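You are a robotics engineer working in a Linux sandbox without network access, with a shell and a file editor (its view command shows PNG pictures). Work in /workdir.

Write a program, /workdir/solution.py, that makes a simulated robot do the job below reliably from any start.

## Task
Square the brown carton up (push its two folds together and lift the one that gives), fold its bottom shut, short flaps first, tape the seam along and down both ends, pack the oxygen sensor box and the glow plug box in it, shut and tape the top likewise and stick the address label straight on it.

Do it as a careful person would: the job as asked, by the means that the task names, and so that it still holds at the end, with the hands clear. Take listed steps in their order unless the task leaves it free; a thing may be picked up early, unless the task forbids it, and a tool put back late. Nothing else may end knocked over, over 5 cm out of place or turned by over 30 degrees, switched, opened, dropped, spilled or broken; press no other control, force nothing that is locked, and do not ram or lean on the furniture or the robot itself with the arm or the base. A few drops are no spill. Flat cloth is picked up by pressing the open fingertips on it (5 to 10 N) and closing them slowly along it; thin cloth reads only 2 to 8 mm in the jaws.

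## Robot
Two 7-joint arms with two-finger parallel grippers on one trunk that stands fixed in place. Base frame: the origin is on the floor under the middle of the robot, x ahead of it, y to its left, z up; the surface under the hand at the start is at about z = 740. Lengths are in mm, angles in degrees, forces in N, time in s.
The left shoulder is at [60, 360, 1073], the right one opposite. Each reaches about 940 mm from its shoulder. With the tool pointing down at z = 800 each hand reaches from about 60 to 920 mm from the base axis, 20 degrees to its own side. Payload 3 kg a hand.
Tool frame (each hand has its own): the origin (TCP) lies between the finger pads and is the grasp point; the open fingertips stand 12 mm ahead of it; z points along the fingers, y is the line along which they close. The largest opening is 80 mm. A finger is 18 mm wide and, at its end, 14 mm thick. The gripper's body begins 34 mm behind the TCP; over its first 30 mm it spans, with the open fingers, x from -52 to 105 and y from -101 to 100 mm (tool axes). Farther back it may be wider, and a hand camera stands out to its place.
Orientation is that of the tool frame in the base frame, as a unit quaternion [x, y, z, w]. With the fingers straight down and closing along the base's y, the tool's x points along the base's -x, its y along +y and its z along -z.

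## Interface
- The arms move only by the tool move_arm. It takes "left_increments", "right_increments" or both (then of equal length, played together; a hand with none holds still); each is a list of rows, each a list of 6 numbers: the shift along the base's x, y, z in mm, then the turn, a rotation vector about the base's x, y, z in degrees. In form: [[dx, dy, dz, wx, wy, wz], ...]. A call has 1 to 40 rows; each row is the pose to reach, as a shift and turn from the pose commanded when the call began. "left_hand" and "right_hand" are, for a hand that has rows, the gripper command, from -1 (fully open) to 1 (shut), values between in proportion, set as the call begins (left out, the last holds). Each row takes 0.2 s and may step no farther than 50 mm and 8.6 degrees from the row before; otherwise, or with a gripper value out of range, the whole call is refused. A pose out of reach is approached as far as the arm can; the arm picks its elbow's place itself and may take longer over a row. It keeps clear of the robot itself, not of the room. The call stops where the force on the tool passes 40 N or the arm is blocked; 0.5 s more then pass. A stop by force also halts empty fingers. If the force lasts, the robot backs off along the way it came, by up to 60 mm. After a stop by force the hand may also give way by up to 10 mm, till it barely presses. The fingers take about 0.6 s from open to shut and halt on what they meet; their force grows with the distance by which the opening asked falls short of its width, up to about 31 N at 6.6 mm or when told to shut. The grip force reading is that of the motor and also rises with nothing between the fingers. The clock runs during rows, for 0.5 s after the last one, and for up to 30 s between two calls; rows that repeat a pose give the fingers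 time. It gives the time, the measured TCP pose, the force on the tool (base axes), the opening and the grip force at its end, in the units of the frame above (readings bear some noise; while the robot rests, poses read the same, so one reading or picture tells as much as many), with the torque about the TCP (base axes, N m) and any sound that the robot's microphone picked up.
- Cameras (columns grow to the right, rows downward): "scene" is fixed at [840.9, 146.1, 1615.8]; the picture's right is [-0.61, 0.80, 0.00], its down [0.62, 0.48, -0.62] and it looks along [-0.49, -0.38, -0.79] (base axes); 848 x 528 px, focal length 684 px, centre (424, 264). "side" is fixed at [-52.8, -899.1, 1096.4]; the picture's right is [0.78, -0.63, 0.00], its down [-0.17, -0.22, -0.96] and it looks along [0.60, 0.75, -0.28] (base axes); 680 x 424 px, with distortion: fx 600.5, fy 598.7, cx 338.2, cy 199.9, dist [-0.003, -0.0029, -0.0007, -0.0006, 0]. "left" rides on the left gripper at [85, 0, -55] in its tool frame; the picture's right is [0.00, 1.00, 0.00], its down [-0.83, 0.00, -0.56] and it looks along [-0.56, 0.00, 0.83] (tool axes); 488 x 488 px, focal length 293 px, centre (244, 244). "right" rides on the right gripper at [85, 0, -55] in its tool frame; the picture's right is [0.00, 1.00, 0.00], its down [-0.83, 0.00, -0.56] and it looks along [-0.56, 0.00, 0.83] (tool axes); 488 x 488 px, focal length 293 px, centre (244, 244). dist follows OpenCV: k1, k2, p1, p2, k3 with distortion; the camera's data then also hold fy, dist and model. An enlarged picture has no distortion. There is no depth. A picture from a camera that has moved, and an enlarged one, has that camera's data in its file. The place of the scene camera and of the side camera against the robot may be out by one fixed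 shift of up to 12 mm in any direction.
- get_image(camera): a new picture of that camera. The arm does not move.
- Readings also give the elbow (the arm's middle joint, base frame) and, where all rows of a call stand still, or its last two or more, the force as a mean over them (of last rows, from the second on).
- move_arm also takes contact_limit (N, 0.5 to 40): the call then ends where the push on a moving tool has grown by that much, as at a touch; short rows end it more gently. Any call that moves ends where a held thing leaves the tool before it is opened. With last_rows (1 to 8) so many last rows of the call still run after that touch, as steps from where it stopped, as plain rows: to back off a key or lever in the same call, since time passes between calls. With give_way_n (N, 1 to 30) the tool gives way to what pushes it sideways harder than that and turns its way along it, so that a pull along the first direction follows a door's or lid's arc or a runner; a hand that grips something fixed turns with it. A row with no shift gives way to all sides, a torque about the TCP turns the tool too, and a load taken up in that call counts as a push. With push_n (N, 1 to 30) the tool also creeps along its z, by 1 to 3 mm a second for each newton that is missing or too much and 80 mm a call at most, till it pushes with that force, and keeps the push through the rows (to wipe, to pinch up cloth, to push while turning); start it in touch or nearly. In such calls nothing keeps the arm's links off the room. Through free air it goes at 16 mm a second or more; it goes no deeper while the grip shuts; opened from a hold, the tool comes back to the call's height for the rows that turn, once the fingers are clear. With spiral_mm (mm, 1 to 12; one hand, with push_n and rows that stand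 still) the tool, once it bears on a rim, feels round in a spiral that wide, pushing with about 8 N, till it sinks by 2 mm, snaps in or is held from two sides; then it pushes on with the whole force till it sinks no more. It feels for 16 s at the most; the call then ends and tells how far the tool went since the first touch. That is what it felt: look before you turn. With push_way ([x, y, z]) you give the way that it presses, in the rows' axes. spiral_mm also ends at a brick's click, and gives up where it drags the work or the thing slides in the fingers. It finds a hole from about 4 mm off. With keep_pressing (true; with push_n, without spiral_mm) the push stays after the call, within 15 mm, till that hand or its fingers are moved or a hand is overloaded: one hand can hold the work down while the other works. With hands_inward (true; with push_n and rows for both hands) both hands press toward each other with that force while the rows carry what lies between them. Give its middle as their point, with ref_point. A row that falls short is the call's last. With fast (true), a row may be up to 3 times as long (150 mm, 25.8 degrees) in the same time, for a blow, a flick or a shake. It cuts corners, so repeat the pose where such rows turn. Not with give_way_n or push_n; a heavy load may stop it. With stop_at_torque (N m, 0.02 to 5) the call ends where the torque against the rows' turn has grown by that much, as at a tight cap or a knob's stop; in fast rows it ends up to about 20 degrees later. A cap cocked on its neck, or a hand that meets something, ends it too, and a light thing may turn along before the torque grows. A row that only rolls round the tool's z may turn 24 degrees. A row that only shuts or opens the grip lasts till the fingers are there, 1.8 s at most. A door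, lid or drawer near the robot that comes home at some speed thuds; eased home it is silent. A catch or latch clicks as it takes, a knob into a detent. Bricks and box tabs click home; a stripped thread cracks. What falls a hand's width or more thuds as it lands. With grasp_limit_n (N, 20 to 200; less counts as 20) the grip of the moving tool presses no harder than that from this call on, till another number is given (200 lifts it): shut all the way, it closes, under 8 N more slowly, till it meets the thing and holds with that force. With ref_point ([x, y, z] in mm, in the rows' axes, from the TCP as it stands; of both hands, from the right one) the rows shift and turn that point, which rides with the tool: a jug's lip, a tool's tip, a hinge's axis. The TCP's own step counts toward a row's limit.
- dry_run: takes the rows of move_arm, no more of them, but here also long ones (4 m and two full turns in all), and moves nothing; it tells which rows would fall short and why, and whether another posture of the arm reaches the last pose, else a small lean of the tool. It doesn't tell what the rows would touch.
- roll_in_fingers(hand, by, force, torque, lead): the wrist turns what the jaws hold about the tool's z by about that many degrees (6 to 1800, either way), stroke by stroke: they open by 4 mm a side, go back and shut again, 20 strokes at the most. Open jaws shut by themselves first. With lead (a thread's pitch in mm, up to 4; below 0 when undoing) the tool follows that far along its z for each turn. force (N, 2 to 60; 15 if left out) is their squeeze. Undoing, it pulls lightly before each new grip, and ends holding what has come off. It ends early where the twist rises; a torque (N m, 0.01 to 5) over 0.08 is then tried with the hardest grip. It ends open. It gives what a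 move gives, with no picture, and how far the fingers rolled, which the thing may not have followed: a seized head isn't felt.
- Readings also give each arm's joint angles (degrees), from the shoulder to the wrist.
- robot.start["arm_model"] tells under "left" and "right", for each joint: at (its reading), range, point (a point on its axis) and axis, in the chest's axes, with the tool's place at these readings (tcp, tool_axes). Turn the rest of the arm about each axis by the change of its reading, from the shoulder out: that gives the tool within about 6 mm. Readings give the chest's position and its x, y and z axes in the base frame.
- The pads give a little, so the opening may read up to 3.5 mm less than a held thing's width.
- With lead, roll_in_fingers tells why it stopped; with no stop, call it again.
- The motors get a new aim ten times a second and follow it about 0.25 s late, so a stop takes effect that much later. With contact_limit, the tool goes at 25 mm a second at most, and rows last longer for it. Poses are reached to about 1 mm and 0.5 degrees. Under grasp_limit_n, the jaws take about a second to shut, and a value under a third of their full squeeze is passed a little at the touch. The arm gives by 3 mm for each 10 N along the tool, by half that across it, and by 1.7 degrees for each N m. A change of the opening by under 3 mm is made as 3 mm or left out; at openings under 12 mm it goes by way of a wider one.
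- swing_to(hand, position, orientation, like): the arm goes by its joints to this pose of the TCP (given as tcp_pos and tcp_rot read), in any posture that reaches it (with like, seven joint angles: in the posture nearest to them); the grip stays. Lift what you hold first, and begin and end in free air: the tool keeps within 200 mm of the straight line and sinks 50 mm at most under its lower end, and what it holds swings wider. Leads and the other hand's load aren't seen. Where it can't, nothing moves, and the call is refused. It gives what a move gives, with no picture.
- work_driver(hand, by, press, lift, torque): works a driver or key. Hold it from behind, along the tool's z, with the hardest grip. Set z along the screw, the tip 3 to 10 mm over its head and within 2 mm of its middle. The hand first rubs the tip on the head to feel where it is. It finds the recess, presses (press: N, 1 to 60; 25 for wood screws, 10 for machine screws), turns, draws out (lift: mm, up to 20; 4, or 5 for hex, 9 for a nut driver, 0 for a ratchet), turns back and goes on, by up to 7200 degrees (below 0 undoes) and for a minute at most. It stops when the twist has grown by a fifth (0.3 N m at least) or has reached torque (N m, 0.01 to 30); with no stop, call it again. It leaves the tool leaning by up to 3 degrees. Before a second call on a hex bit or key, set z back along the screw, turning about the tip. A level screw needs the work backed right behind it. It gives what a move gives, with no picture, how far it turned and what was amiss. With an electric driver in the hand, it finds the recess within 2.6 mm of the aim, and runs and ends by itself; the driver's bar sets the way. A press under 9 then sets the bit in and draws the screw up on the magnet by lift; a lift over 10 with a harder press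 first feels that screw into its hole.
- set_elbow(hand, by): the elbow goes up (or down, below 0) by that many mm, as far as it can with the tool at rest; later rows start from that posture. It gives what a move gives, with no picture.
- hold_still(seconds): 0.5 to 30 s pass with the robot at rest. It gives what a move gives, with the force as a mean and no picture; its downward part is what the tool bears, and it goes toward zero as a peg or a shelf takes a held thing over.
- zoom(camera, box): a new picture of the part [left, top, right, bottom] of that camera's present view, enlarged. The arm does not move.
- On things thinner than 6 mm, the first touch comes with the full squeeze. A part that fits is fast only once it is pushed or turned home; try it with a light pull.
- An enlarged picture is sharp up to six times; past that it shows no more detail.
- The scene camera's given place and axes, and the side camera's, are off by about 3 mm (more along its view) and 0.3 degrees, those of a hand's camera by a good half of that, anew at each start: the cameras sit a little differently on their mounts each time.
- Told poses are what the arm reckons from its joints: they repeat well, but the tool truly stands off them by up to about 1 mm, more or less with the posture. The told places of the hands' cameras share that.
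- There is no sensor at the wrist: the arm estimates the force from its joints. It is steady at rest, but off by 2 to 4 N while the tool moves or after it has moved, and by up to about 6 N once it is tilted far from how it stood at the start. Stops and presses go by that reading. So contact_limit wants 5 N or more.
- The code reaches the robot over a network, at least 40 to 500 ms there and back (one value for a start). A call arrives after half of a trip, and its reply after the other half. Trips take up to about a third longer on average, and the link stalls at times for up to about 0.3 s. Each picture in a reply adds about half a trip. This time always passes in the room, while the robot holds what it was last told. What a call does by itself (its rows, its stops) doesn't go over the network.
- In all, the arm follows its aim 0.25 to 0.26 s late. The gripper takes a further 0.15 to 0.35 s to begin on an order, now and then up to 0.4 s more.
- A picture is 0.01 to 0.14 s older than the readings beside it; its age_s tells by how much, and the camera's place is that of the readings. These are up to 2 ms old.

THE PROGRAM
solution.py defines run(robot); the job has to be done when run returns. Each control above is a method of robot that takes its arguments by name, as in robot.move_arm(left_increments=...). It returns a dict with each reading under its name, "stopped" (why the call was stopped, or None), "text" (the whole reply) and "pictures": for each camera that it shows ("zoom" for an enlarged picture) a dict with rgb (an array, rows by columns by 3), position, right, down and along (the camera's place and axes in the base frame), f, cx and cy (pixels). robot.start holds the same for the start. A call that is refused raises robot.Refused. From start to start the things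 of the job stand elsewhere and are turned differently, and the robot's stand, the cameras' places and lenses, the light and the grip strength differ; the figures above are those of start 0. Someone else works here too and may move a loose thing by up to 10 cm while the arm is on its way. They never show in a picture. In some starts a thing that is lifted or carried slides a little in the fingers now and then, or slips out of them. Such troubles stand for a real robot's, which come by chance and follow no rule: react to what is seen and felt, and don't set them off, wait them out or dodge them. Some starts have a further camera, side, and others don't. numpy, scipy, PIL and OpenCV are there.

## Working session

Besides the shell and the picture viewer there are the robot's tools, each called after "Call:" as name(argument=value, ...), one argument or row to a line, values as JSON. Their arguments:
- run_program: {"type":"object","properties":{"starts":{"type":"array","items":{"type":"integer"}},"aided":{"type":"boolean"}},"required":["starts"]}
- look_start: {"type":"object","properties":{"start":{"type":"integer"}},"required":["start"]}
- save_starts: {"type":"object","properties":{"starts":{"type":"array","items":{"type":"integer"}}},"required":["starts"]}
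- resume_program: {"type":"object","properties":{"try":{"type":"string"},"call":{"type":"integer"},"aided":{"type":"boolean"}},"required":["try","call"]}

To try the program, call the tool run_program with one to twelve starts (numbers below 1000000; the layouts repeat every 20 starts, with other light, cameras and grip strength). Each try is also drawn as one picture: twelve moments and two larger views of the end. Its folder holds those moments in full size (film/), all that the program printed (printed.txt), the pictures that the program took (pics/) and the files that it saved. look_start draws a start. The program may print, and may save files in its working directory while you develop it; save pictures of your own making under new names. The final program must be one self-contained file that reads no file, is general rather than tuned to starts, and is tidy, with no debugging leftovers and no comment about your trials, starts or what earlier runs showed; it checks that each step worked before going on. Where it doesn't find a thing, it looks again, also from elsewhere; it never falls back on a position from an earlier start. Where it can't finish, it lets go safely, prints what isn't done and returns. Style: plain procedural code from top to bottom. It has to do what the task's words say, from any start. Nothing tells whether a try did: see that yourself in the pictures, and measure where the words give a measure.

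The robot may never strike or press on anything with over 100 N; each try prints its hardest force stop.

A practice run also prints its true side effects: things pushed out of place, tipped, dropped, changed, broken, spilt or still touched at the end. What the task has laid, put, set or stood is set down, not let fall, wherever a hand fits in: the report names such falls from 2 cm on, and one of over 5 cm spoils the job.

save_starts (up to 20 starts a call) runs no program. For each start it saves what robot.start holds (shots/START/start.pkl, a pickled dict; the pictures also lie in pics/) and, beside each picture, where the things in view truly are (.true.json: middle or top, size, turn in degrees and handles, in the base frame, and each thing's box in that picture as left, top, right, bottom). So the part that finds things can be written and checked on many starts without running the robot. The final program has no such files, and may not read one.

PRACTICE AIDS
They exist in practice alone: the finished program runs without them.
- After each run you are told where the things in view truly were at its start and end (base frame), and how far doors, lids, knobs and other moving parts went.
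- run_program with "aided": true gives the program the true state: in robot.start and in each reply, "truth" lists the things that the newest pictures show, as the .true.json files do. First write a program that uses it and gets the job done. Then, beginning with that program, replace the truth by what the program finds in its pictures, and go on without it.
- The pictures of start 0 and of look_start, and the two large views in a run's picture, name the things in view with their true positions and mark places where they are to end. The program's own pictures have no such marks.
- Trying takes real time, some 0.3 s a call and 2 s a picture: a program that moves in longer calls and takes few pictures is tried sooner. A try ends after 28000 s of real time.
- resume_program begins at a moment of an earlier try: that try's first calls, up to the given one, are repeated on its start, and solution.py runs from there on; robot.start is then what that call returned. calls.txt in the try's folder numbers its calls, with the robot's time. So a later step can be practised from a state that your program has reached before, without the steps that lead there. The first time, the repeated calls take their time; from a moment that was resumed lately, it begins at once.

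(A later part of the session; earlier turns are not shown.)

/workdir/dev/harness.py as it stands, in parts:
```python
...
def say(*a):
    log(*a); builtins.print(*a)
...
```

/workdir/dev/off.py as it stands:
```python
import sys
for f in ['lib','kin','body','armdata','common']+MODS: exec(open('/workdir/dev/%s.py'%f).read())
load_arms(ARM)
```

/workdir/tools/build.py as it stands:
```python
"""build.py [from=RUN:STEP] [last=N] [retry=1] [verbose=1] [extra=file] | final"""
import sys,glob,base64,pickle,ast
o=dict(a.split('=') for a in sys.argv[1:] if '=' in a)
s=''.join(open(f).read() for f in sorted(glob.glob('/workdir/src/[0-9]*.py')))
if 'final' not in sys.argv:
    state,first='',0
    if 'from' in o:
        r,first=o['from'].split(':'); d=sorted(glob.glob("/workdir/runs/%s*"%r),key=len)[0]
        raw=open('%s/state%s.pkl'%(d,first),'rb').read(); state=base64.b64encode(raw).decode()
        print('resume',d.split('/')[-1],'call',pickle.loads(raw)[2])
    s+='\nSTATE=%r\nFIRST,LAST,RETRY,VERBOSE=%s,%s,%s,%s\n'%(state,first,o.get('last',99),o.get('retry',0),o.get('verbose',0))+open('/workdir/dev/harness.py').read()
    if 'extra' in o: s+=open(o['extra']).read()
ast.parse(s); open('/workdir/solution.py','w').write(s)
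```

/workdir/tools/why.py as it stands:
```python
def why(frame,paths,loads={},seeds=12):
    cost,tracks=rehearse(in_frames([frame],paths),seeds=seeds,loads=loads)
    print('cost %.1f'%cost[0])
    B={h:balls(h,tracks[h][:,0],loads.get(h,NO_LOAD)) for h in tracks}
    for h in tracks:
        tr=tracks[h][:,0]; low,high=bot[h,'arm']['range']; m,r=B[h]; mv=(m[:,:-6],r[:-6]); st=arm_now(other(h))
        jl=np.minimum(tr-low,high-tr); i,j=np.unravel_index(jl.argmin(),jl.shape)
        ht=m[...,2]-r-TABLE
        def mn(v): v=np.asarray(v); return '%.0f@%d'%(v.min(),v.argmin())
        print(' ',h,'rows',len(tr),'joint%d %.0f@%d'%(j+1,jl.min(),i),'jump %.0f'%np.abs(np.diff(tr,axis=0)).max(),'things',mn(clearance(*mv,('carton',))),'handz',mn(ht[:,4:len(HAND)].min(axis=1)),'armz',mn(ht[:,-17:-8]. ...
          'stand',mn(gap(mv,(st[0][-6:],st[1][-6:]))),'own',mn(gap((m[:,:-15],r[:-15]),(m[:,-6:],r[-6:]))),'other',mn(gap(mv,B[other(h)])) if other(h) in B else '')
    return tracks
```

Call:
run_program(
  starts=[70,71,72,73,74,75,76,77,78,79],
)

```text
start 70: the program ran to its end; ended at 1391 s after 527 calls; force stops 0; side effects: none; picture: runs/122_start70/film.png
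truly, at the start (base frame, mm): oxygen sensor box middle [509.0, 26.0, 760.0], turned -41.0 degrees; brown carton inside top [406.0, -203.0, 828.0], turned -67.0 degrees; glow plug box middle [555.0, 184.0, 757.0], turned -22.0 degrees; address label middle [698.0, -22.0, 815.0], turned -112.0 degrees; label feeder middle [722.0, -32.0, 777.0], turned -112.0 degrees; brown carton back wall middle [515.0, -342.0, 752.0], turned to 178.0 degrees (shut 90.0, open 0.0); brown carton back top flap middle [601.0, -304.0, 752.0], turned to 0.0 degrees (shut 90.0, open 0.0); brown carton right top flap middle [611.0, -338.0, 745.0], turned to -0.0 degrees (shut 90.0, open 0.0); brown carton right wall middle [529.0, -374.0, 745.0], turned to 2.0 degrees (shut 90.0, open 0.0); brown carton back bottom flap middle [429.0, -379.0, 752.0], turned to 0.0 degrees (shut 90.0, open 0.0); brown carton right bottom flap middle [446.0, -410.0, 745.0], turned to -0.0 degrees (shut 90.0, open 0.0); leaflet middle [869.0, -356.0, 873.0], turned -93.0 degrees; red tape gun middle [532.0, -642.0, 769.0], turned 24.0 degrees; brown carton front top flap middle [534.0, -148.0, 742.0], turned to 0.0 degrees (shut 90.0, open 0.0); brown carton left top flap middle [516.0, -118.0, 749.0], turned to 0.0 degrees (shut 90.0, open 0.0); brown carton left wall middle [433.0, -154.0, 749.0], turned to 2.0 degrees (shut 90.0, open 0.0)
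truly, at the end (base frame, mm): brown carton middle [508.0, -155.0, 792.0], turned 28.0 degrees; oxygen sensor box middle [554.0, -239.0, 764.0], turned 118.0 degrees; brown carton inside top [549.0, -231.0, 748.0], turned 28.0 degrees; glow plug box middle [555.0, -239.0, 801.0], turned -62.0 degrees; address label middle [571.0, -270.0, 845.0], turned -61.0 degrees; brown carton left top flap middle [480.0, -268.0, 834.0], turned to 96.8 degrees (shut 90.0, open 0.0); brown carton back top flap middle [571.0, -269.0, 843.0], turned to 90.5 degrees (shut 90.0, open 0.0)
truly, parts that move: brown carton back wall turns from 90 (shut) to 0 (open) degrees: 178 at the start, 45 to 178 on the way, 90.5 at the end; brown carton back top flap turns from 90 (shut) to 0 (open) degrees: 0 at the start, -12.3 to 90.6 on the way, 90.5 at the end; brown carton right top flap turns from 90 (shut) to 0 (open) degrees: -0 at the start, -0.3 to 171.6 on the way, 96.2 at the end; brown carton right wall turns from 90 (shut) to 0 (open) degrees: 2 at the start, 2 to 135 on the way, 89.5 at the end; brown carton back bottom flap turns from 90 (shut) to 0 (open) degrees: 0 at the start, -11.6 to 90.6 on the way, 90.2 at the end; brown carton right bottom flap turns from 90 (shut) to 0 (open) degrees: -0 at the start, -0 to 172 on the way, 92.4 at the end; brown carton front top flap turns from 90 (shut) to 0 (open) degrees: 0 at the start, -11.7 to 90.6 on the way, 90.6 at the end; brown carton left top flap turns from 90 (shut) to 0 (open) degrees: 0 at the start, 0 to 172 on the way, 96.8 at the end
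the label lies 0 degrees off straight
the carton is packed, taped and labelled

start 71: the program ran to its end; ended at 1601 s after 533 calls; force stops 0; side effects: none; picture: runs/122_start71/film.png
truly, at the start (base frame, mm): brown carton middle [528.0, -79.0, 742.0], turned -74.0 degrees; oxygen sensor box middle [412.0, 158.0, 760.0], turned -156.0 degrees; brown carton inside top [485.0, -91.0, 828.0], turned -74.0 degrees; glow plug box middle [393.0, 301.0, 757.0], turned -35.0 degrees; address label middle [589.0, 176.0, 815.0], turned -69.0 degrees; label feeder middle [613.0, 185.0, 777.0], turned -69.0 degrees; brown carton back wall middle [573.0, -242.0, 752.0], turned to 178.0 degrees (shut 90.0, open 0.0); brown carton back bottom flap middle [483.0, -267.0, 752.0], turned to 0.0 degrees (shut 90.0, open 0.0); brown carton right wall middle [583.0, -276.0, 745.0], turned to 2.0 degrees (shut 90.0, open 0.0); brown carton right bottom flap middle [496.0, -300.0, 745.0], turned to -0.0 degrees (shut 90.0, open 0.0); brown carton back top flap middle [664.0, -217.0, 752.0], turned to 0.0 degrees (shut 90.0, open 0.0); brown carton right top flap middle [669.0, -252.0, 745.0], turned to -0.0 degrees (shut 90.0, open 0.0); brown carton front bottom flap middle [437.0, -104.0, 742.0], turned to 0.0 degrees (shut 90.0, open 0.0); brown carton left wall middle [518.0, -45.0, 749.0], turned to 2.0 degrees (shut 90.0, open 0.0); brown carton left bottom flap middle [431.0, -69.0, 749.0], turned to 0.0 degrees (shut 90.0, open 0.0); brown carton front top flap middle [618.0, -53.0, 742.0], turned to 0.0 degrees (shut 90.0, open 0.0)
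truly, at the end (base frame, mm): brown carton middle [518.0, -75.0, 792.0], turned 38.0 degrees; oxygen sensor box middle [580.0, -148.0, 764.0], turned 128.0 degrees; brown carton inside top [571.0, -143.0, 748.0], turned 38.0 degrees; glow plug box middle [578.0, -149.0, 801.0], turned -52.0 degrees; address label middle [598.0, -177.0, 845.0], turned -51.0 degrees
truly, parts that move: brown carton back wall turns from 90 (shut) to 0 (open) degrees: 178 at the start, 45 to 178 on the way, 90.1 at the end; brown carton back bottom flap turns from 90 (shut) to 0 (open) degrees: 0 at the start, -12 to 90.8 on the way, 90.2 at the end; brown carton right wall turns from 90 (shut) to 0 (open) degrees: 2 at the start, 2 to 135 on the way, 89.9 at the end; brown carton right bottom flap turns from 90 (shut) to 0 (open) degrees: -0 at the start, -0 to 172 on the way, 94.3 at the end; brown carton back top flap turns from 90 (shut) to 0 (open) degrees: 0 at the start, -12.1 to 90.8 on the way, 90.7 at the end; brown carton right top flap turns from 90 (shut) to 0 (open) degrees: -0 at the start, -0.5 to 172 on the way, 98.5 at the end; brown carton front bottom flap turns from 90 (shut) to 0 (open) degrees: 0 at the start, -11.8 to 90.8 on the way, 90.3 at the end; brown carton left wall turns from 90 (shut) to 0 (open) degrees: 2 at the start, 2 to 135 on the way, 89.9 at the end
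the label lies 0 degrees off straight
the carton is packed, taped and labelled

start 72: the program ran to its end; ended at 1422 s after 532 calls; force stops 0; side effects: none; picture: runs/122_start72/film.png
truly, at the start (base frame, mm): brown carton middle [376.0, -256.0, 742.0], turned -83.0 degrees; oxygen sensor box middle [313.0, -9.0, 760.0], turned -40.0 degrees; brown carton inside top [332.0, -262.0, 828.0], turned -83.0 degrees; glow plug box middle [445.0, 139.0, 757.0], turned -141.0 degrees; address label middle [548.0, -33.0, 815.0], turned -74.0 degrees; brown carton back top flap middle [489.0, -414.0, 752.0], turned to 0.0 degrees (shut 90.0, open 0.0); brown carton right top flap middle [489.0, -449.0, 745.0], turned to -0.0 degrees (shut 90.0, open 0.0); brown carton back wall middle [396.0, -425.0, 752.0], turned to 178.0 degrees (shut 90.0, open 0.0); brown carton right wall middle [400.0, -460.0, 745.0], turned to 2.0 degrees (shut 90.0, open 0.0); label feeder middle [573.0, -26.0, 777.0], turned -74.0 degrees; brown carton front top flap middle [469.0, -245.0, 742.0], turned to 0.0 degrees (shut 90.0, open 0.0); brown carton left top flap middle [461.0, -211.0, 749.0], turned to 0.0 degrees (shut 90.0, open 0.0); brown carton back bottom flap middle [303.0, -436.0, 752.0], turned to 0.0 degrees (shut 90.0, open 0.0); brown carton left wall middle [372.0, -222.0, 749.0], turned to 2.0 degrees (shut 90.0, open 0.0); leaflet middle [776.0, -371.0, 873.0], turned -90.0 degrees; brown carton right bottom flap middle [311.0, -471.0, 745.0], turned to -0.0 degrees (shut 90.0, open 0.0)
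truly, at the end (base frame, mm): brown carton middle [446.0, -210.0, 792.0], turned 37.0 degrees; oxygen sensor box middle [501.0, -284.0, 764.0], turned -53.0 degrees; brown carton inside top [498.0, -279.0, 748.0], turned 37.0 degrees; glow plug box middle [493.0, -274.0, 801.0], turned 127.0 degrees; address label middle [519.0, -313.0, 845.0], turned -53.0 degrees; brown carton back top flap middle [525.0, -314.0, 843.0], turned to 90.6 degrees (shut 90.0, open 0.0); brown carton left top flap middle [435.0, -327.0, 834.0], turned to 97.0 degrees (shut 90.0, open 0.0)
truly, parts that move: brown carton back top flap turns from 90 (shut) to 0 (open) degrees: 0 at the start, -11.9 to 90.7 on the way, 90.6 at the end; brown carton right top flap turns from 90 (shut) to 0 (open) degrees: -0 at the start, -0.2 to 172 on the way, 96.9 at the end; brown carton back wall turns from 90 (shut) to 0 (open) degrees: 178 at the start, 45 to 178 on the way, 90.3 at the end; brown carton right wall turns from 90 (shut) to 0 (open) degrees: 2 at the start, 2 to 135 on the way, 89.7 at the end; brown carton front top flap turns from 90 (shut) to 0 (open) degrees: 0 at the start, -11.9 to 90.7 on the way, 90.6 at the end; brown carton left top flap turns from 90 (shut) to 0 (open) degrees: 0 at the start, 0 to 172 on the way, 97 at the end; brown carton back bottom flap turns from 90 (shut) to 0 (open) degrees: 0 at the start, -11.8 to 90.7 on the way, 90.2 at the end; brown carton left wall turns from 90 (shut) to 0 (open) degrees: 2 at the start, 2 to 135 on the way, 89.7 at the end
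the label lies 0 degrees off straight
the carton is packed, taped and labelled

start 73: the program ran to its end; ended at 1514 s after 577 calls; force stops 0; side effects: none; picture: runs/122_start73/film.png
truly, at the start (base frame, mm): brown carton middle [377.0, -180.0, 742.0], turned -91.0 degrees; oxygen sensor box middle [311.0, 43.0, 760.0], turned -88.0 degrees; brown carton inside top [332.0, -179.0, 828.0], turned -91.0 degrees; glow plug box middle [403.0, 194.0, 757.0], turned 64.0 degrees; address label middle [516.0, 165.0, 815.0], turned -99.0 degrees; label feeder middle [541.0, 161.0, 777.0], turned -99.0 degrees; brown carton back top flap middle [468.0, -351.0, 752.0], turned to 0.0 degrees (shut 90.0, open 0.0); brown carton right top flap middle [464.0, -386.0, 745.0], turned to -0.0 degrees (shut 90.0, open 0.0); brown carton front top flap middle [471.0, -181.0, 742.0], turned to 0.0 degrees (shut 90.0, open 0.0); leaflet middle [829.0, -150.0, 873.0], turned -88.0 degrees; brown carton left top flap middle [467.0, -146.0, 749.0], turned to 0.0 degrees (shut 90.0, open 0.0); brown carton back wall middle [374.0, -350.0, 752.0], turned to 178.0 degrees (shut 90.0, open 0.0); brown carton right wall middle [374.0, -385.0, 745.0], turned to 2.0 degrees (shut 90.0, open 0.0); brown carton left wall middle [377.0, -145.0, 749.0], turned to 2.0 degrees (shut 90.0, open 0.0); brown carton back bottom flap middle [280.0, -349.0, 752.0], turned to 0.0 degrees (shut 90.0, open 0.0)
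truly, at the end (base frame, mm): brown carton middle [506.0, -65.0, 792.0], turned 39.0 degrees; oxygen sensor box middle [566.0, -135.0, 764.0], turned -51.0 degrees; brown carton inside top [561.0, -132.0, 748.0], turned 39.0 degrees; glow plug box middle [561.0, -140.0, 801.0], turned 129.0 degrees; address label middle [583.0, -162.0, 844.0], turned -50.0 degrees; red tape gun middle [474.0, -628.0, 769.0], turned 19.0 degrees
truly, parts that move: brown carton back top flap turns from 90 (shut) to 0 (open) degrees: 0 at the start, -11.8 to 90.8 on the way, 90.8 at the end; brown carton right top flap turns from 90 (shut) to 0 (open) degrees: -0 at the start, -0.5 to 171.3 on the way, 101.4 at the end; brown carton front top flap turns from 90 (shut) to 0 (open) degrees: 0 at the start, -11.8 to 90.8 on the way, 90.8 at the end; brown carton left top flap turns from 90 (shut) to 0 (open) degrees: 0 at the start, 0 to 172 on the way, 102.1 at the end; brown carton back wall turns from 90 (shut) to 0 (open) degrees: 178 at the start, 45 to 178 on the way, 90.7 at the end; brown carton right wall turns from 90 (shut) to 0 (open) degrees: 2 at the start, 2 to 135 on the way, 89.3 at the end; brown carton left wall turns from 90 (shut) to 0 (open) degrees: 2 at the start, 2 to 135 on the way, 89.3 at the end; brown carton back bottom flap turns from 90 (shut) to 0 (open) degrees: 0 at the start, -12.1 to 90.6 on the way, 90.1 at the end
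trouble: a pose was out of reach
the left hand drew back only in part: a pose was out of reach
the label lies 0 degrees off straight
the carton is packed, taped and labelled

start 74: the program ran to its end; ended at 781 s after 310 calls; force stops 0; side effects: none; picture: runs/122_start74/film.png
truly, at the start (base frame, mm): brown carton middle [619.0, -208.0, 742.0], turned -78.0 degrees; oxygen sensor box middle [654.0, 48.0, 760.0], turned -149.0 degrees; brown carton inside top [576.0, -217.0, 828.0], turned -78.0 degrees; glow plug box middle [631.0, 187.0, 757.0], turned -78.0 degrees; address label middle [863.0, -2.0, 815.0], turned -91.0 degrees; brown carton back bottom flap middle [563.0, -393.0, 752.0], turned to 0.0 degrees (shut 90.0, open 0.0); brown carton back wall middle [655.0, -374.0, 752.0], turned to 178.0 degrees (shut 90.0, open 0.0); brown carton front bottom flap middle [527.0, -227.0, 742.0], turned to 0.0 degrees (shut 90.0, open 0.0); brown carton right bottom flap middle [574.0, -427.0, 745.0], turned to -0.0 degrees (shut 90.0, open 0.0); brown carton left bottom flap middle [524.0, -192.0, 749.0], turned to 0.0 degrees (shut 90.0, open 0.0); brown carton right wall middle [662.0, -408.0, 745.0], turned to 2.0 degrees (shut 90.0, open 0.0); brown carton left wall middle [612.0, -173.0, 749.0], turned to 2.0 degrees (shut 90.0, open 0.0); brown carton back top flap middle [747.0, -354.0, 752.0], turned to 0.0 degrees (shut 90.0, open 0.0); brown carton front top flap middle [711.0, -188.0, 742.0], turned to 0.0 degrees (shut 90.0, open 0.0); brown carton right top flap middle [750.0, -389.0, 745.0], turned to -0.0 degrees (shut 90.0, open 0.0); brown carton left top flap middle [700.0, -154.0, 749.0], turned to 0.0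 degrees (shut 90.0, open 0.0)
truly, at the end (base frame, mm): brown carton middle [575.0, -135.0, 876.0], turned -169.0 degrees; oxygen sensor box middle [654.0, 48.0, 760.0], turned -149.0 degrees; brown carton inside top [592.0, -220.0, 921.0], turned -169.0 degrees; glow plug box middle [631.0, 187.0, 757.0], turned -78.0 degrees; address label middle [863.0, -2.0, 815.0], turned -91.0 degrees; brown carton back bottom flap middle [597.0, -272.0, 953.0], turned to 53.1 degrees (shut 90.0, open 0.0); brown carton right bottom flap middle [512.0, -237.0, 918.0], turned to 97.5 degrees (shut 90.0, open 0.0); brown carton back wall middle [604.0, -306.0, 876.0], turned to 92.0 degrees (shut 90.0, open 0.0); brown carton right wall middle [470.0, -244.0, 876.0], turned to 88.0 degrees (shut 90.0, open 0.0); brown carton front bottom flap middle [582.0, -168.0, 953.0], turned to 53.2 degrees (shut 90.0, open 0.0)
truly, parts that move: brown carton back bottom flap turns from 90 (shut) to 0 (open) degrees: 0 at the start, -12 to 90.5 on the way, 53.1 at the end; brown carton back wall turns from 90 (shut) to 0 (open) degrees: 178 at the start, 45 to 178 on the way, 92 at the end; brown carton front bottom flap turns from 90 (shut) to 0 (open) degrees: 0 at the start, -11.7 to 90.5 on the way, 53.2 at the end; brown carton right bottom flap turns from 90 (shut) to 0 (open) degrees: -0 at the start, -0 to 172 on the way, 97.5 at the end; brown carton left bottom flap turns from 90 (shut) to 0 (open) degrees: 0 at the start, 0 to 172 on the way, 97.4 at the end; brown carton right wall turns from 90 (shut) to 0 (open) degrees: 2 at the start, 2 to 135 on the way, 88 at the end; brown carton left wall turns from 90 (shut) to 0 (open) degrees: 2 at the start, 2 to 135 on the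 way, 88 at the end; brown carton back top flap turns from 90 (shut) to 0 (open) degrees: 0 at the start, -0.1 to 1.8 on the way, 1.5 at the end
trouble: stopped in row 8 (right hand): the held thing left the tool; the commanded pose is now the measured one
trouble: the arms have no room for this
trouble: the arms have no room for this
trouble: the arms have no room for this
trouble: the arms have no room for this
trouble: the arms have no room for this
trouble: the arms have no room for this
could not tape the bottom: the arms have no room for this
not done: tape the bottom, turn the carton on end, set it upright, open the top, pack the oxygen sensor box, pack the glow plug box, fold the short top flaps, fold the long top flaps, tape the top, turn the carton for the label, take the label, stick the label on, smooth the label

start 75: the program ran to its end; ended at 1393 s after 546 calls; force stops 0; side effects: none; picture: runs/122_start75/film.png
truly, at the start (base frame, mm): brown carton middle [454.0, -128.0, 742.0], turned -111.0 degrees; oxygen sensor box middle [447.0, 225.0, 760.0], turned -96.0 degrees; brown carton inside top [412.0, -112.0, 828.0], turned -111.0 degrees; glow plug box middle [320.0, 209.0, 757.0], turned 68.0 degrees; address label middle [584.0, 118.0, 815.0], turned -62.0 degrees; brown carton left top flap middle [550.0, -128.0, 749.0], turned to 0.0 degrees (shut 90.0, open 0.0); brown carton front top flap middle [541.0, -163.0, 742.0], turned to 0.0 degrees (shut 90.0, open 0.0); leaflet middle [779.0, -188.0, 873.0], turned -93.0 degrees; brown carton back top flap middle [479.0, -321.0, 752.0], turned to 0.0 degrees (shut 90.0, open 0.0); brown carton left wall middle [467.0, -95.0, 749.0], turned to 2.0 degrees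 (shut 90.0, open 0.0); label feeder middle [607.0, 130.0, 777.0], turned -62.0 degrees; brown carton right top flap middle [462.0, -352.0, 745.0], turned to -0.0 degrees (shut 90.0, open 0.0); brown carton back wall middle [392.0, -286.0, 752.0], turned to 178.0 degrees (shut 90.0, open 0.0); brown carton right wall middle [379.0, -319.0, 745.0], turned to 2.0 degrees (shut 90.0, open 0.0); brown carton left bottom flap middle [383.0, -63.0, 749.0], turned to 0.0 degrees (shut 90.0, open 0.0); brown carton front bottom flap middle [366.0, -94.0, 742.0], turned to 0.0 degrees (shut 90.0, open 0.0)
truly, at the end (base frame, mm): brown carton middle [449.0, -214.0, 792.0], turned 39.0 degrees; oxygen sensor box middle [512.0, -286.0, 764.0], turned 129.0 degrees; brown carton inside top [504.0, -282.0, 748.0], turned 39.0 degrees; glow plug box middle [508.0, -280.0, 801.0], turned -51.0 degrees; address label middle [523.0, -310.0, 845.0], turned -52.0 degrees; brown carton left top flap middle [442.0, -331.0, 834.0], turned to 96.6 degrees (shut 90.0, open 0.0); brown carton back top flap middle [531.0, -316.0, 843.0], turned to 90.6 degrees (shut 90.0, open 0.0); red tape gun middle [545.0, -535.0, 769.0], turned 19.0 degrees; brown carton left wall middle [409.0, -358.0, 792.0], turned to 89.8 degrees (shut 90.0, open 0.0)
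truly, parts that move: brown carton left top flap turns from 90 (shut) to 0 (open) degrees: 0 at the start, 0 to 172 on the way, 96.6 at the end; brown carton front top flap turns from 90 (shut) to 0 (open) degrees: 0 at the start, -11.4 to 90.7 on the way, 90.6 at the end; brown carton back top flap turns from 90 (shut) to 0 (open) degrees: 0 at the start, -11.8 to 90.6 on the way, 90.6 at the end; brown carton left wall turns from 90 (shut) to 0 (open) degrees: 2 at the start, 2 to 135 on the way, 89.8 at the end; brown carton right top flap turns from 90 (shut) to 0 (open) degrees: -0 at the start, -0.1 to 172 on the way, 96.7 at the end; brown carton back wall turns from 90 (shut) to 0 (open) degrees: 178 at the start, 45 to 178 on the way, 90.2 at the end; brown carton right wall turns from 90 (shut) to 0 (open) degrees: 2 at the start, 2 to 135 on the way, 89.8 at the end; brown carton left bottom flap turns from 90 (shut) to 0 (open) degrees: 0 at the start, 0 to 172 on the way, 92.4 at the end
the label lies 0 degrees off straight
the carton is packed, taped and labelled

start 76: the program ran to its end; ended at 1483 s after 531 calls; force stops 0; side effects: none; picture: runs/122_start76/film.png
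truly, at the start (base frame, mm): brown carton middle [421.0, -102.0, 742.0], turned -85.0 degrees; oxygen sensor box middle [357.0, 129.0, 760.0], turned -177.0 degrees; brown carton inside top [377.0, -106.0, 828.0], turned -85.0 degrees; glow plug box middle [296.0, 239.0, 757.0], turned 77.0 degrees; address label middle [485.0, 140.0, 815.0], turned -90.0 degrees; leaflet middle [769.0, -200.0, 873.0], turned -90.0 degrees; label feeder middle [511.0, 140.0, 777.0], turned -90.0 degrees; brown carton back top flap middle [531.0, -262.0, 752.0], turned to 0.0 degrees (shut 90.0, open 0.0); brown carton right top flap middle [530.0, -298.0, 745.0], turned to -0.0 degrees (shut 90.0, open 0.0); brown carton front top flap middle [515.0, -93.0, 742.0], turned to 0.0 degrees (shut 90.0, open 0.0); brown carton left top flap middle [507.0, -59.0, 749.0], turned to 0.0 degrees (shut 90.0, open 0.0); brown carton back wall middle [437.0, -271.0, 752.0], turned to 178.0 degrees (shut 90.0, open 0.0); brown carton right wall middle [441.0, -306.0, 745.0], turned to 2.0 degrees (shut 90.0, open 0.0); brown carton left wall middle [418.0, -67.0, 749.0], turned to 2.0 degrees (shut 90.0, open 0.0); brown carton back bottom flap middle [344.0, -280.0, 752.0], turned to 0.0 degrees (shut 90.0, open 0.0); brown carton right bottom flap middle [351.0, -315.0, 745.0], turned to -0.0 degrees (shut 90.0, open 0.0)
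truly, at the end (base frame, mm): brown carton middle [445.0, -213.0, 792.0], turned 39.0 degrees; oxygen sensor box middle [509.0, -289.0, 764.0], turned 129.0 degrees; brown carton inside top [499.0, -280.0, 748.0], turned 39.0 degrees; glow plug box middle [497.0, -275.0, 801.0], turned 129.0 degrees; address label middle [527.0, -312.0, 845.0], turned -51.0 degrees; brown carton back top flap middle [529.0, -313.0, 843.0], turned to 90.5 degrees (shut 90.0, open 0.0); brown carton left top flap middle [438.0, -329.0, 833.0], turned to 97.7 degrees (shut 90.0, open 0.0); red tape gun middle [387.0, -535.0, 769.0], turned 11.0 degrees; brown carton left wall middle [405.0, -356.0, 792.0], turned to 89.1 degrees (shut 90.0, open 0.0)
truly, parts that move: brown carton back top flap turns from 90 (shut) to 0 (open) degrees: 0 at the start, -12.2 to 90.6 on the way, 90.5 at the end; brown carton right top flap turns from 90 (shut) to 0 (open) degrees: -0 at the start, -0.2 to 170 on the way, 96.2 at the end; brown carton front top flap turns from 90 (shut) to 0 (open) degrees: 0 at the start, -11.9 to 90.6 on the way, 90.6 at the end; brown carton left top flap turns from 90 (shut) to 0 (open) degrees: 0 at the start, 0 to 172 on the way, 97.7 at the end; brown carton back wall turns from 90 (shut) to 0 (open) degrees: 178 at the start, 45 to 178 on the way, 90.9 at the end; brown carton right wall turns from 90 (shut) to 0 (open) degrees: 2 at the start, 2 to 135 on the way, 89.1 at the end; brown carton left wall turns from 90 (shut) to 0 (open) degrees: 2 at the start, 2 to 135 on the way, 89.1 at the end; brown carton back bottom flap turns from 90 (shut) to 0 (open) degrees: 0 at the start, -12.2 to 90.6 on the way, 90.1 at the end
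the label lies 0 degrees off straight
the carton is packed, taped and labelled

start 77: the program ran to its end; ended at 1460 s after 514 calls; force stops 0; side effects: none; picture: runs/122_start77/film.png
truly, at the start (base frame, mm): brown carton middle [523.0, -149.0, 742.0], turned -64.0 degrees; oxygen sensor box middle [486.0, 51.0, 760.0], turned 7.0 degrees; brown carton inside top [483.0, -169.0, 828.0], turned -64.0 degrees; glow plug box middle [563.0, 215.0, 757.0], turned -93.0 degrees; address label middle [696.0, 103.0, 815.0], turned -75.0 degrees; brown carton back bottom flap middle [514.0, -343.0, 752.0], turned to 0.0 degrees (shut 90.0, open 0.0); brown carton back wall middle [598.0, -301.0, 752.0], turned to 178.0 degrees (shut 90.0, open 0.0); brown carton right bottom flap middle [533.0, -373.0, 745.0], turned to -0.0 degrees (shut 90.0, open 0.0); brown carton front bottom flap middle [439.0, -191.0, 742.0], turned to 0.0 degrees (shut 90.0, open 0.0); brown carton right wall middle [614.0, -333.0, 745.0], turned to 2.0 degrees (shut 90.0, open 0.0); brown carton left bottom flap middle [427.0, -157.0, 749.0], turned to 0.0 degrees (shut 90.0, open 0.0); brown carton left wall middle [508.0, -117.0, 749.0], turned to 2.0 degrees (shut 90.0, open 0.0); brown carton back top flap middle [682.0, -260.0, 752.0], turned to 0.0 degrees (shut 90.0, open 0.0); brown carton right top flap middle [694.0, -293.0, 745.0], turned to -0.0 degrees (shut 90.0, open 0.0); brown carton front top flap middle [607.0, -107.0, 742.0], turned to 0.0 degrees (shut 90.0, open 0.0); brown carton left top flap middle [588.0, -78.0, 749.0], turned to 0.0 degrees (shut 90.0, open 0.0)
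truly, at the end (base frame, mm): brown carton middle [519.0, -99.0, 792.0], turned 35.0 degrees; oxygen sensor box middle [575.0, -174.0, 764.0], turned -55.0 degrees; brown carton inside top [569.0, -170.0, 748.0], turned 35.0 degrees; glow plug box middle [565.0, -165.0, 801.0], turned -54.0 degrees; address label middle [591.0, -204.0, 845.0], turned -55.0 degrees
truly, parts that move: brown carton back bottom flap turns from 90 (shut) to 0 (open) degrees: 0 at the start, -11.9 to 90.6 on the way, 90.1 at the end; brown carton back wall turns from 90 (shut) to 0 (open) degrees: 178 at the start, 45 to 178 on the way, 91.1 at the end; brown carton right bottom flap turns from 90 (shut) to 0 (open) degrees: -0 at the start, -0 to 172 on the way, 93.3 at the end; brown carton front bottom flap turns from 90 (shut) to 0 (open) degrees: 0 at the start, -11.9 to 90.6 on the way, 90.1 at the end; brown carton right wall turns from 90 (shut) to 0 (open) degrees: 2 at the start, 2 to 135 on the way, 88.9 at the end; brown carton left bottom flap turns from 90 (shut) to 0 (open) degrees: 0 at the start, 0 to 172 on the way, 93.1 at the end; brown carton left wall turns from 90 (shut) to 0 (open) degrees: 2 at the start, 2 to 135 on the way, 88.9 at the end; brown carton back top flap turns from 90 (shut) to 0 (open) degrees: 0 at the start, -12.4 to 90.6 on the way, 90.5 at the end
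the label lies 0 degrees off straight
the carton is packed, taped and labelled

start 78: the program ran to its end; ended at 1587 s after 575 calls; force stops 0; side effects: none; picture: runs/122_start78/film.png
truly, at the start (base frame, mm): brown carton middle [418.0, -136.0, 742.0], turned -70.0 degrees; oxygen sensor box middle [374.0, 71.0, 760.0], turned -9.0 degrees; brown carton inside top [376.0, -152.0, 828.0], turned -70.0 degrees; glow plug box middle [391.0, 190.0, 757.0], turned -175.0 degrees; address label middle [571.0, 81.0, 815.0], turned -101.0 degrees; label feeder middle [596.0, 76.0, 777.0], turned -101.0 degrees; brown carton back top flap middle [564.0, -264.0, 752.0], turned to 0.0 degrees (shut 90.0, open 0.0); brown carton right top flap middle [573.0, -298.0, 745.0], turned to -0.0 degrees (shut 90.0, open 0.0); brown carton back wall middle [476.0, -296.0, 752.0], turned to 178.0 degrees (shut 90.0, open 0.0); brown carton right wall middle [488.0, -329.0, 745.0], turned to 2.0 degrees (shut 90.0, open 0.0); brown carton back bottom flap middle [388.0, -328.0, 752.0], turned to 0.0 degrees (shut 90.0, open 0.0); brown carton right bottom flap middle [404.0, -360.0, 745.0], turned to -0.0 degrees (shut 90.0, open 0.0); red tape gun middle [512.0, -548.0, 769.0], turned 7.0 degrees; leaflet middle [830.0, -201.0, 873.0], turned -87.0 degrees; brown carton front top flap middle [506.0, -104.0, 742.0], turned to 0.0 degrees (shut 90.0, open 0.0); brown carton left top flap middle [490.0, -72.0, 749.0], turned to 0.0 degrees (shut 90.0, open 0.0)
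truly, at the end (base frame, mm): brown carton middle [510.0, -109.0, 792.0], turned 34.0 degrees; oxygen sensor box middle [566.0, -189.0, 764.0], turned -56.0 degrees; brown carton inside top [558.0, -181.0, 748.0], turned 34.0 degrees; glow plug box middle [565.0, -187.0, 801.0], turned -56.0 degrees; address label middle [587.0, -214.0, 845.0], turned -56.0 degrees; red tape gun middle [513.0, -548.0, 769.0], turned 8.0 degrees
truly, parts that move: brown carton back top flap turns from 90 (shut) to 0 (open) degrees: 0 at the start, -12.3 to 90.7 on the way, 90.6 at the end; brown carton right top flap turns from 90 (shut) to 0 (open) degrees: -0 at the start, -0.4 to 172 on the way, 97.6 at the end; brown carton back wall turns from 90 (shut) to 0 (open) degrees: 178 at the start, 45 to 178 on the way, 90.4 at the end; brown carton right wall turns from 90 (shut) to 0 (open) degrees: 2 at the start, 2 to 135 on the way, 89.6 at the end; brown carton back bottom flap turns from 90 (shut) to 0 (open) degrees: 0 at the start, -12.1 to 90.7 on the way, 90.2 at the end; brown carton right bottom flap turns from 90 (shut) to 0 (open) degrees: -0 at the start, -0 to 172 on the way, 93.3 at the end; brown carton front top flap turns from 90 (shut) to 0 (open) degrees: 0 at the start, -12.5 to 90.7 on the way, 90.7 at the end; brown carton left top flap turns from 90 (shut) to 0 (open) degrees: 0 at the start, 0 to 172 on the way, 97.5 at the end
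trouble: stopped in row 5 (right hand): the held thing left the tool; the commanded pose is now the measured one
the label lies 0 degrees off straight
the carton is packed, taped and labelled

start 79: the program ran to its end; ended at 1585 s after 529 calls; force stops 0; side effects: none; picture: runs/122_start79/film.png
truly, at the start (base frame, mm): brown carton middle [486.0, -234.0, 742.0], turned -107.0 degrees; oxygen sensor box middle [317.0, -47.0, 760.0], turned 95.0 degrees; brown carton inside top [443.0, -221.0, 828.0], turned -107.0 degrees; glow plug box middle [367.0, 128.0, 757.0], turned -38.0 degrees; address label middle [523.0, 0.0, 815.0], turned -66.0 degrees; brown carton back wall middle [437.0, -396.0, 752.0], turned to 178.0 degrees (shut 90.0, open 0.0); label feeder middle [547.0, 11.0, 777.0], turned -66.0 degrees; brown carton right wall middle [426.0, -430.0, 745.0], turned to 2.0 degrees (shut 90.0, open 0.0); brown carton back bottom flap middle [347.0, -369.0, 752.0], turned to 0.0 degrees (shut 90.0, open 0.0); brown carton back top flap middle [527.0, -424.0, 752.0], turned to 0.0 degrees (shut 90.0, open 0.0); brown carton right bottom flap middle [340.0, -404.0, 745.0], turned to -0.0 degrees (shut 90.0, open 0.0); brown carton right top flap middle [513.0, -456.0, 745.0], turned to -0.0 degrees (shut 90.0, open 0.0); brown carton front bottom flap middle [396.0, -207.0, 742.0], turned to 0.0 degrees (shut 90.0, open 0.0); brown carton front top flap middle [576.0, -261.0, 742.0], turned to 0.0 degrees (shut 90.0, open 0.0); brown carton left wall middle [496.0, -200.0, 749.0], turned to 2.0 degrees (shut 90.0, open 0.0); brown carton left bottom flap middle [410.0, -174.0, 749.0], turned to 0.0 degrees (shut 90.0,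 open 0.0)
truly, at the end (base frame, mm): brown carton middle [505.0, -144.0, 792.0], turned 31.0 degrees; oxygen sensor box middle [556.0, -225.0, 764.0], turned 121.0 degrees; brown carton inside top [549.0, -219.0, 748.0], turned 31.0 degrees; glow plug box middle [545.0, -210.0, 801.0], turned 121.0 degrees; address label middle [570.0, -252.0, 844.0], turned -59.0 degrees
truly, parts that move: brown carton back wall turns from 90 (shut) to 0 (open) degrees: 178 at the start, 45 to 178 on the way, 90.1 at the end; brown carton right wall turns from 90 (shut) to 0 (open) degrees: 2 at the start, 2 to 135 on the way, 89.9 at the end; brown carton back bottom flap turns from 90 (shut) to 0 (open) degrees: 0 at the start, -11.9 to 90.8 on the way, 90.2 at the end; brown carton back top flap turns from 90 (shut) to 0 (open) degrees: 0 at the start, -12.1 to 90.8 on the way, 90.7 at the end; brown carton right bottom flap turns from 90 (shut) to 0 (open) degrees: -0 at the start, -0 to 172 on the way, 94.5 at the end; brown carton right top flap turns from 90 (shut) to 0 (open) degrees: -0 at the start, -0.3 to 172 on the way, 98.7 at the end; brown carton front bottom flap turns from 90 (shut) to 0 (open) degrees: 0 at the start, -11.7 to 90.8 on the way, 90.2 at the end; brown carton front top flap turns from 90 (shut) to 0 (open) degrees: 0 at the start, -11.7 to 90.8 on the way, 90.7 at the end
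the label lies 0 degrees off straight
the carton is packed, taped and labelled
```

View /workdir/runs/122_start74/film.png

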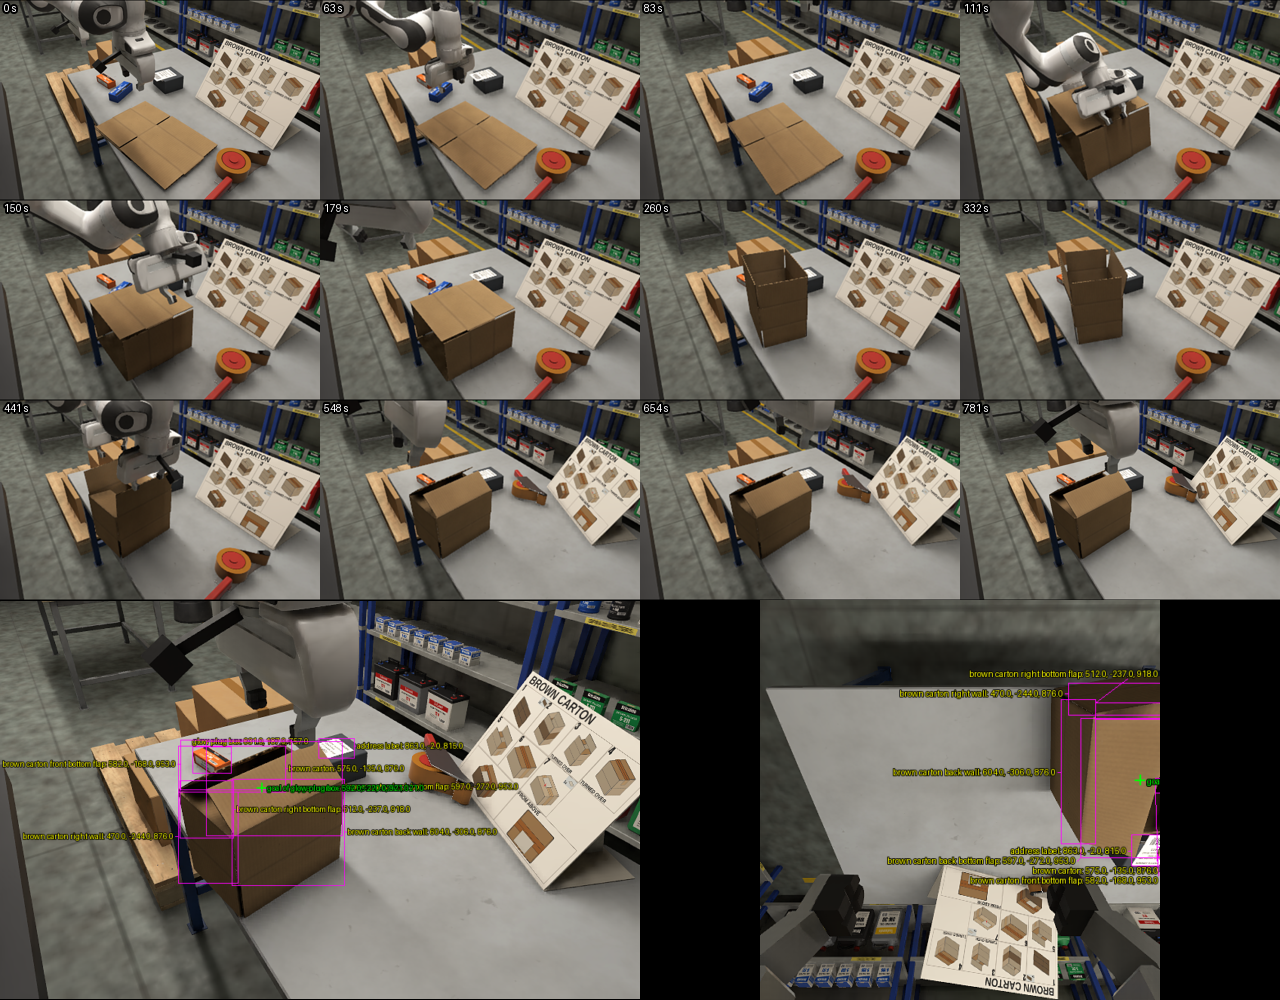

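```bash
cd /workdir; ls runs/122_start74/pics | grep png | awk 'NR>28' | head -40 | tr '\n' ' '; awk '{printf "%s:%s ", $1, substr($4,1,2)}' runs/122_start74/calls.txt | cut -d' ' -f160-230; cat tools/st.py
```

```text
118_right.png 123_left.png 124_right.png 137_left.png 138_right.png 143_left.png 144_right.png 155_left.png 156_right.png 161_left.png 162_right.png 175_left.png 176_right.png 180_left.png 181_right.png 193_left.png 194_right.png 199_right.png 202_right.png 215_left.png 226_left.png 227_right.png 232_left.png 233_right.png 237_left.png 238_right.png 242_left.png 243_right.png 248_left.png 249_right.png 256_left.png 257_right.png 261_left.png 262_right.png 267_left.png 268_right.png 275_left.png 276_right.png 280_left.png 281_right.png 160:sw 161:sw 162:mo 163:ge 164:ge 165:sw 166:mo 167:mo 168:mo 169:ge 170:mo 171:ge 172:mo 173:mo 174:mo 175:mo 176:sw 177:sw 178:sw 179:sw 180:mo 181:ge 182:mo 183:mo 184:mo 185:ho 186:mo 187:mo 188:mo 189:sw 190:sw 191:mo 192:ge 193:ge 194:sw 195:sw 196:mo 197:ge 198:ge 199:sw 200:sw 201:mo 202:ge 203:ge 204:sw 205:sw 206:mo 207:ge 208:ge 209:sw 210:sw 211:mo 212:ge 213:ge 214:ho 215:mo 216:mo 217:sw 218:sw 219:mo 220:ge 221:ge 222:sw 223:sw 224:mo 225:ge 226:ge 227:sw 228:sw 229:mo 230:ge
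import sys; A=sys.argv[1:]; sys.argv=['x']
exec(open('/workdir/tools/off.py').read()); exec(open('/workdir/tools/why.py').read())
def state(run,k):
    b,w,n=pickle.load(open(glob.glob('/workdir/runs/%s/state%d.pkl'%(run,k))[0],'rb')); bot.update(b); world.clear(); world.update(w); bot['failures']=0
def fig(T): return np.r_[T[:2,3],azimuth(T)].round()
def scene():
    print('carton',fig(world['carton']),world['stance'],'edge',np.round(world['edge'],2),*[(k[:4],fig(world[k]).tolist()) for k in FINDERS if k in world])
```

```bash
cd /workdir && awk '{printf "%s:%s ", $1, substr($4,1,2)}' runs/122_start73/calls.txt | tr ' ' '\n' | grep -n ":ho" | tr '\n' ' '; echo; awk '{printf "%s:%s ", $1, substr($4,1,2)}' runs/122_start72/calls.txt | tr ' ' '\n' | grep -n ":ho" | tr '\n' ' '; echo; grep STEP runs/116_start53/log.txt | cut -d' ' -f2- | sed -E 's/ t .*//; s/[a-z ]+call/:/' | tr '\n' ' '; cat tools/off.py tools/why.py; cat > dev/x_tr.py <<'E'
def run(robot):
    r = robot.get_image(camera='scene')
    say(robot.start['text'][:700])
    for c in ('scene', 'left', 'right'):
        for t in robot.get_image(camera=c)['truth']:
            if t['name'] in ('red tape gun', 'leaflet', 'label feeder'): say(c, {k: t[k] for k in ('name', 'centre', 'yaw', 'tilt', 'handles') if k in t})
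E
python3 tools/build.py extra=dev/x_tr.py
```

```text
48:48:ho 123:123:ho 157:157:ho 360:360:ho 406:406:ho 440:440:ho 572:572:ho 
48:48:ho 123:123:ho 157:157:ho 365:365:ho 399:399:ho 527:527:ho 
0: 0 1: 10 2: 79 3: 96 4: 109 5: 130 6: 159 7: 223 8: 262 9: 279 10: 302 11: 369 12: 394 13: 415 14: 444 15: 510 16: 532 17: 546 18: 557 import glob,pickle,time,sys
for f in sorted(glob.glob('/workdir/src/[0-9]*.py')): exec(compile(open(f).read(),f,'exec'))
np.set_printoptions(precision=1,suppress=True,linewidth=200)
st=pickle.load(open('/workdir/shots/0/start.pkl','rb')); load_arms(st); bot['reply']=dict(st); bot['failures']=0; world['blocks']={}
for h in HANDS: bot[h,'load']=NO_LOAD; bot[h,'busy']=False; bot['reply'][h+'_joint angles']=REST
def table(name,fn,xs,ys,azs):
    t=time.time(); C=[(x,y,a) for a in azs for x in xs for y in ys]
    cost=fn(C).reshape(len(azs),len(xs),len(ys))
    print('##',name,'%.1fs'%(time.time()-t),'cols y',ys,'az',azs)
    for i,x in enumerate(xs): print(x,' | '.join(''.join('%3s'%('#' if c>=99 else '%d'%c) for c in cost[k,i]) for k in range(len(azs))))
def set_layout(n,boxes=True):
    """obstacles of layout n from the saved truth"""
    sys.path.insert(0,'/workdir/tools'); from layouts import layout
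    t=layout(n); world['blocks']={}
    for k,name in (('oxygen sensor box',)*2,('glow plug box',)*2):
        if boxes: s=np.array(BOXES[name][0]); world['blocks'][name]=[block(place(*t[k]['centre'][:2],t[k]['yaw']),s*(-.5,-.5,0),s*(.5,.5,1))]
    f=t.get('label feeder',dict(centre=(863,80),yaw=-90)); p=place(*f['centre'][:2],f['yaw']+90)
    world['blocks']['feeder']=[block(p,FEEDER_HALF*(-1,-1,0),FEEDER_HALF*(1,1,2)),block(p,(-83,-38,70),(31,38,75))]; world['feeder']=p
    edge={14:490,10:420,9:385,11:350,17:400,1:260,3:285,2:215,12:230,19:215,18:255,6:215,15:235,13:195,8:200}.get(n,185); world['edge']=(edge,0)
    l=t.get('leaflet',dict(centre=(edge+585,f['centre'][1]-340),yaw=-90)); x,y,z=LEAFLET_HALF
    lean=place(*l['centre'][:2],l['yaw']+90)@shift(Z*z)@turn(Y,np.degrees(np.arctan2(x,z))); world['blocks']['leaflet']=[block(lean,(0,-y,-np.hypot(x,z)),(40,y,np.hypot(x,z)))]
def why(frame,paths,loads={},seeds=12):
    cost,tracks=rehearse(in_frames([frame],paths),seeds=seeds,loads=loads)
    print('cost %.1f'%cost[0])
    B={h:balls(h,tracks[h][:,0],loads.get(h,NO_LOAD)) for h in tracks}
    for h in tracks:
        tr=tracks[h][:,0]; low,high=bot[h,'arm']['range']; m,r=B[h]; mv=(m[:,:-6],r[:-6]); st=arm_now(other(h))
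        jl=np.minimum(tr-low,high-tr); i,j=np.unravel_index(jl.argmin(),jl.shape)
        ht=m[...,2]-r-TABLE
        def mn(v): v=np.asarray(v); return '%.0f@%d'%(v.min(),v.argmin())
        print(' ',h,'rows',len(tr),'joint%d %.0f@%d'%(j+1,jl.min(),i),'jump %.0f'%np.abs(np.diff(tr,axis=0)).max(),'things',mn(clearance(*mv,('carton',))),'handz',mn(ht[:,4:len(HAND)].min(axis=1)),'armz',mn(ht[:,-17:-8].min(axis=1)),
          'stand',mn(gap(mv,(st[0][-6:],st[1][-6:]))),'own',mn(gap((m[:,:-15],r[:-15]),(m[:,-6:],r[-6:]))),'other',mn(gap(mv,B[other(h)])) if other(h) in B else '')
    return tracks
```

Call:
resume_program(
  try="122_start74",
  call=198,
  aided=true,
)

```text
start 74: the program ran to its end; ended at 553 s after 4 calls; force stops 0; side effects: none; picture: runs/123_start74/film.png
truly, at the start (base frame, mm): brown carton middle [619.0, -208.0, 742.0], turned -78.0 degrees; oxygen sensor box middle [654.0, 48.0, 760.0], turned -149.0 degrees; brown carton inside top [576.0, -217.0, 828.0], turned -78.0 degrees; glow plug box middle [631.0, 187.0, 757.0], turned -78.0 degrees; address label middle [863.0, -2.0, 815.0], turned -91.0 degrees; brown carton back bottom flap middle [563.0, -393.0, 752.0], turned to 0.0 degrees (shut 90.0, open 0.0); brown carton back wall middle [655.0, -374.0, 752.0], turned to 178.0 degrees (shut 90.0, open 0.0); brown carton front bottom flap middle [527.0, -227.0, 742.0], turned to 0.0 degrees (shut 90.0, open 0.0); brown carton right bottom flap middle [574.0, -427.0, 745.0], turned to -0.0 degrees (shut 90.0, open 0.0); brown carton left bottom flap middle [524.0, -192.0, 749.0], turned to 0.0 degrees (shut 90.0, open 0.0); brown carton right wall middle [662.0, -408.0, 745.0], turned to 2.0 degrees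 (shut 90.0, open 0.0); brown carton left wall middle [612.0, -173.0, 749.0], turned to 2.0 degrees (shut 90.0, open 0.0); brown carton back top flap middle [747.0, -354.0, 752.0], turned to 0.0 degrees (shut 90.0, open 0.0); brown carton front top flap middle [711.0, -188.0, 742.0], turned to 0.0 degrees (shut 90.0, open 0.0); brown carton right top flap middle [750.0, -389.0, 745.0], turned to -0.0 degrees (shut 90.0, open 0.0); brown carton left top flap middle [700.0, -154.0, 749.0], turned to 0.0 degrees (shut 90.0, open 0.0)
truly, at the end (base frame, mm): brown carton middle [575.0, -134.0, 876.0], turned -168.0 degrees; oxygen sensor box middle [654.0, 48.0, 760.0], turned -149.0 degrees; brown carton inside top [593.0, -219.0, 921.0], turned -168.0 degrees; glow plug box middle [631.0, 187.0, 757.0], turned -78.0 degrees; address label middle [863.0, -2.0, 815.0], turned -91.0 degrees; brown carton front bottom flap middle [582.0, -167.0, 953.0], turned to 53.2 degrees (shut 90.0, open 0.0); brown carton back bottom flap middle [598.0, -271.0, 953.0], turned to 53.1 degrees (shut 90.0, open 0.0); brown carton right bottom flap middle [513.0, -236.0, 918.0], turned to 97.5 degrees (shut 90.0, open 0.0); brown carton back wall middle [605.0, -305.0, 876.0], turned to 91.9 degrees (shut 90.0, open 0.0); brown carton left bottom flap middle [667.0, -202.0, 918.0], turned to 97.4 degrees (shut 90.0, open 0.0); brown carton right wall middle [470.0, -244.0, 876.0], turned to 88.1 degrees (shut 90.0, open 0.0); brown carton left wall middle [709.0, -195.0, 876.0], turned to 88.1 degrees (shut 90.0, open 0.0)
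truly, parts that move: brown carton back bottom flap turns from 90 (shut) to 0 (open) degrees: 0 at the start, -12 to 90.5 on the way, 53.1 at the end; brown carton back wall turns from 90 (shut) to 0 (open) degrees: 178 at the start, 45 to 178 on the way, 91.9 at the end; brown carton front bottom flap turns from 90 (shut) to 0 (open) degrees: 0 at the start, -11.7 to 90.5 on the way, 53.2 at the end; brown carton right bottom flap turns from 90 (shut) to 0 (open) degrees: -0 at the start, -0 to 172 on the way, 97.5 at the end; brown carton left bottom flap turns from 90 (shut) to 0 (open) degrees: 0 at the start, 0 to 172 on the way, 97.4 at the end; brown carton right wall turns from 90 (shut) to 0 (open) degrees: 2 at the start, 2 to 135 on the way, 88.1 at the end; brown carton left wall turns from 90 (shut) to 0 (open) degrees: 2 at the start, 2 to 135 on the way, 88.1 at the end; brown carton back top flap turns from 90 (shut) to 0 (open) degrees: 0 at the start, -0.1 to 1.5 on the way, 1.2 at the end
taken
```

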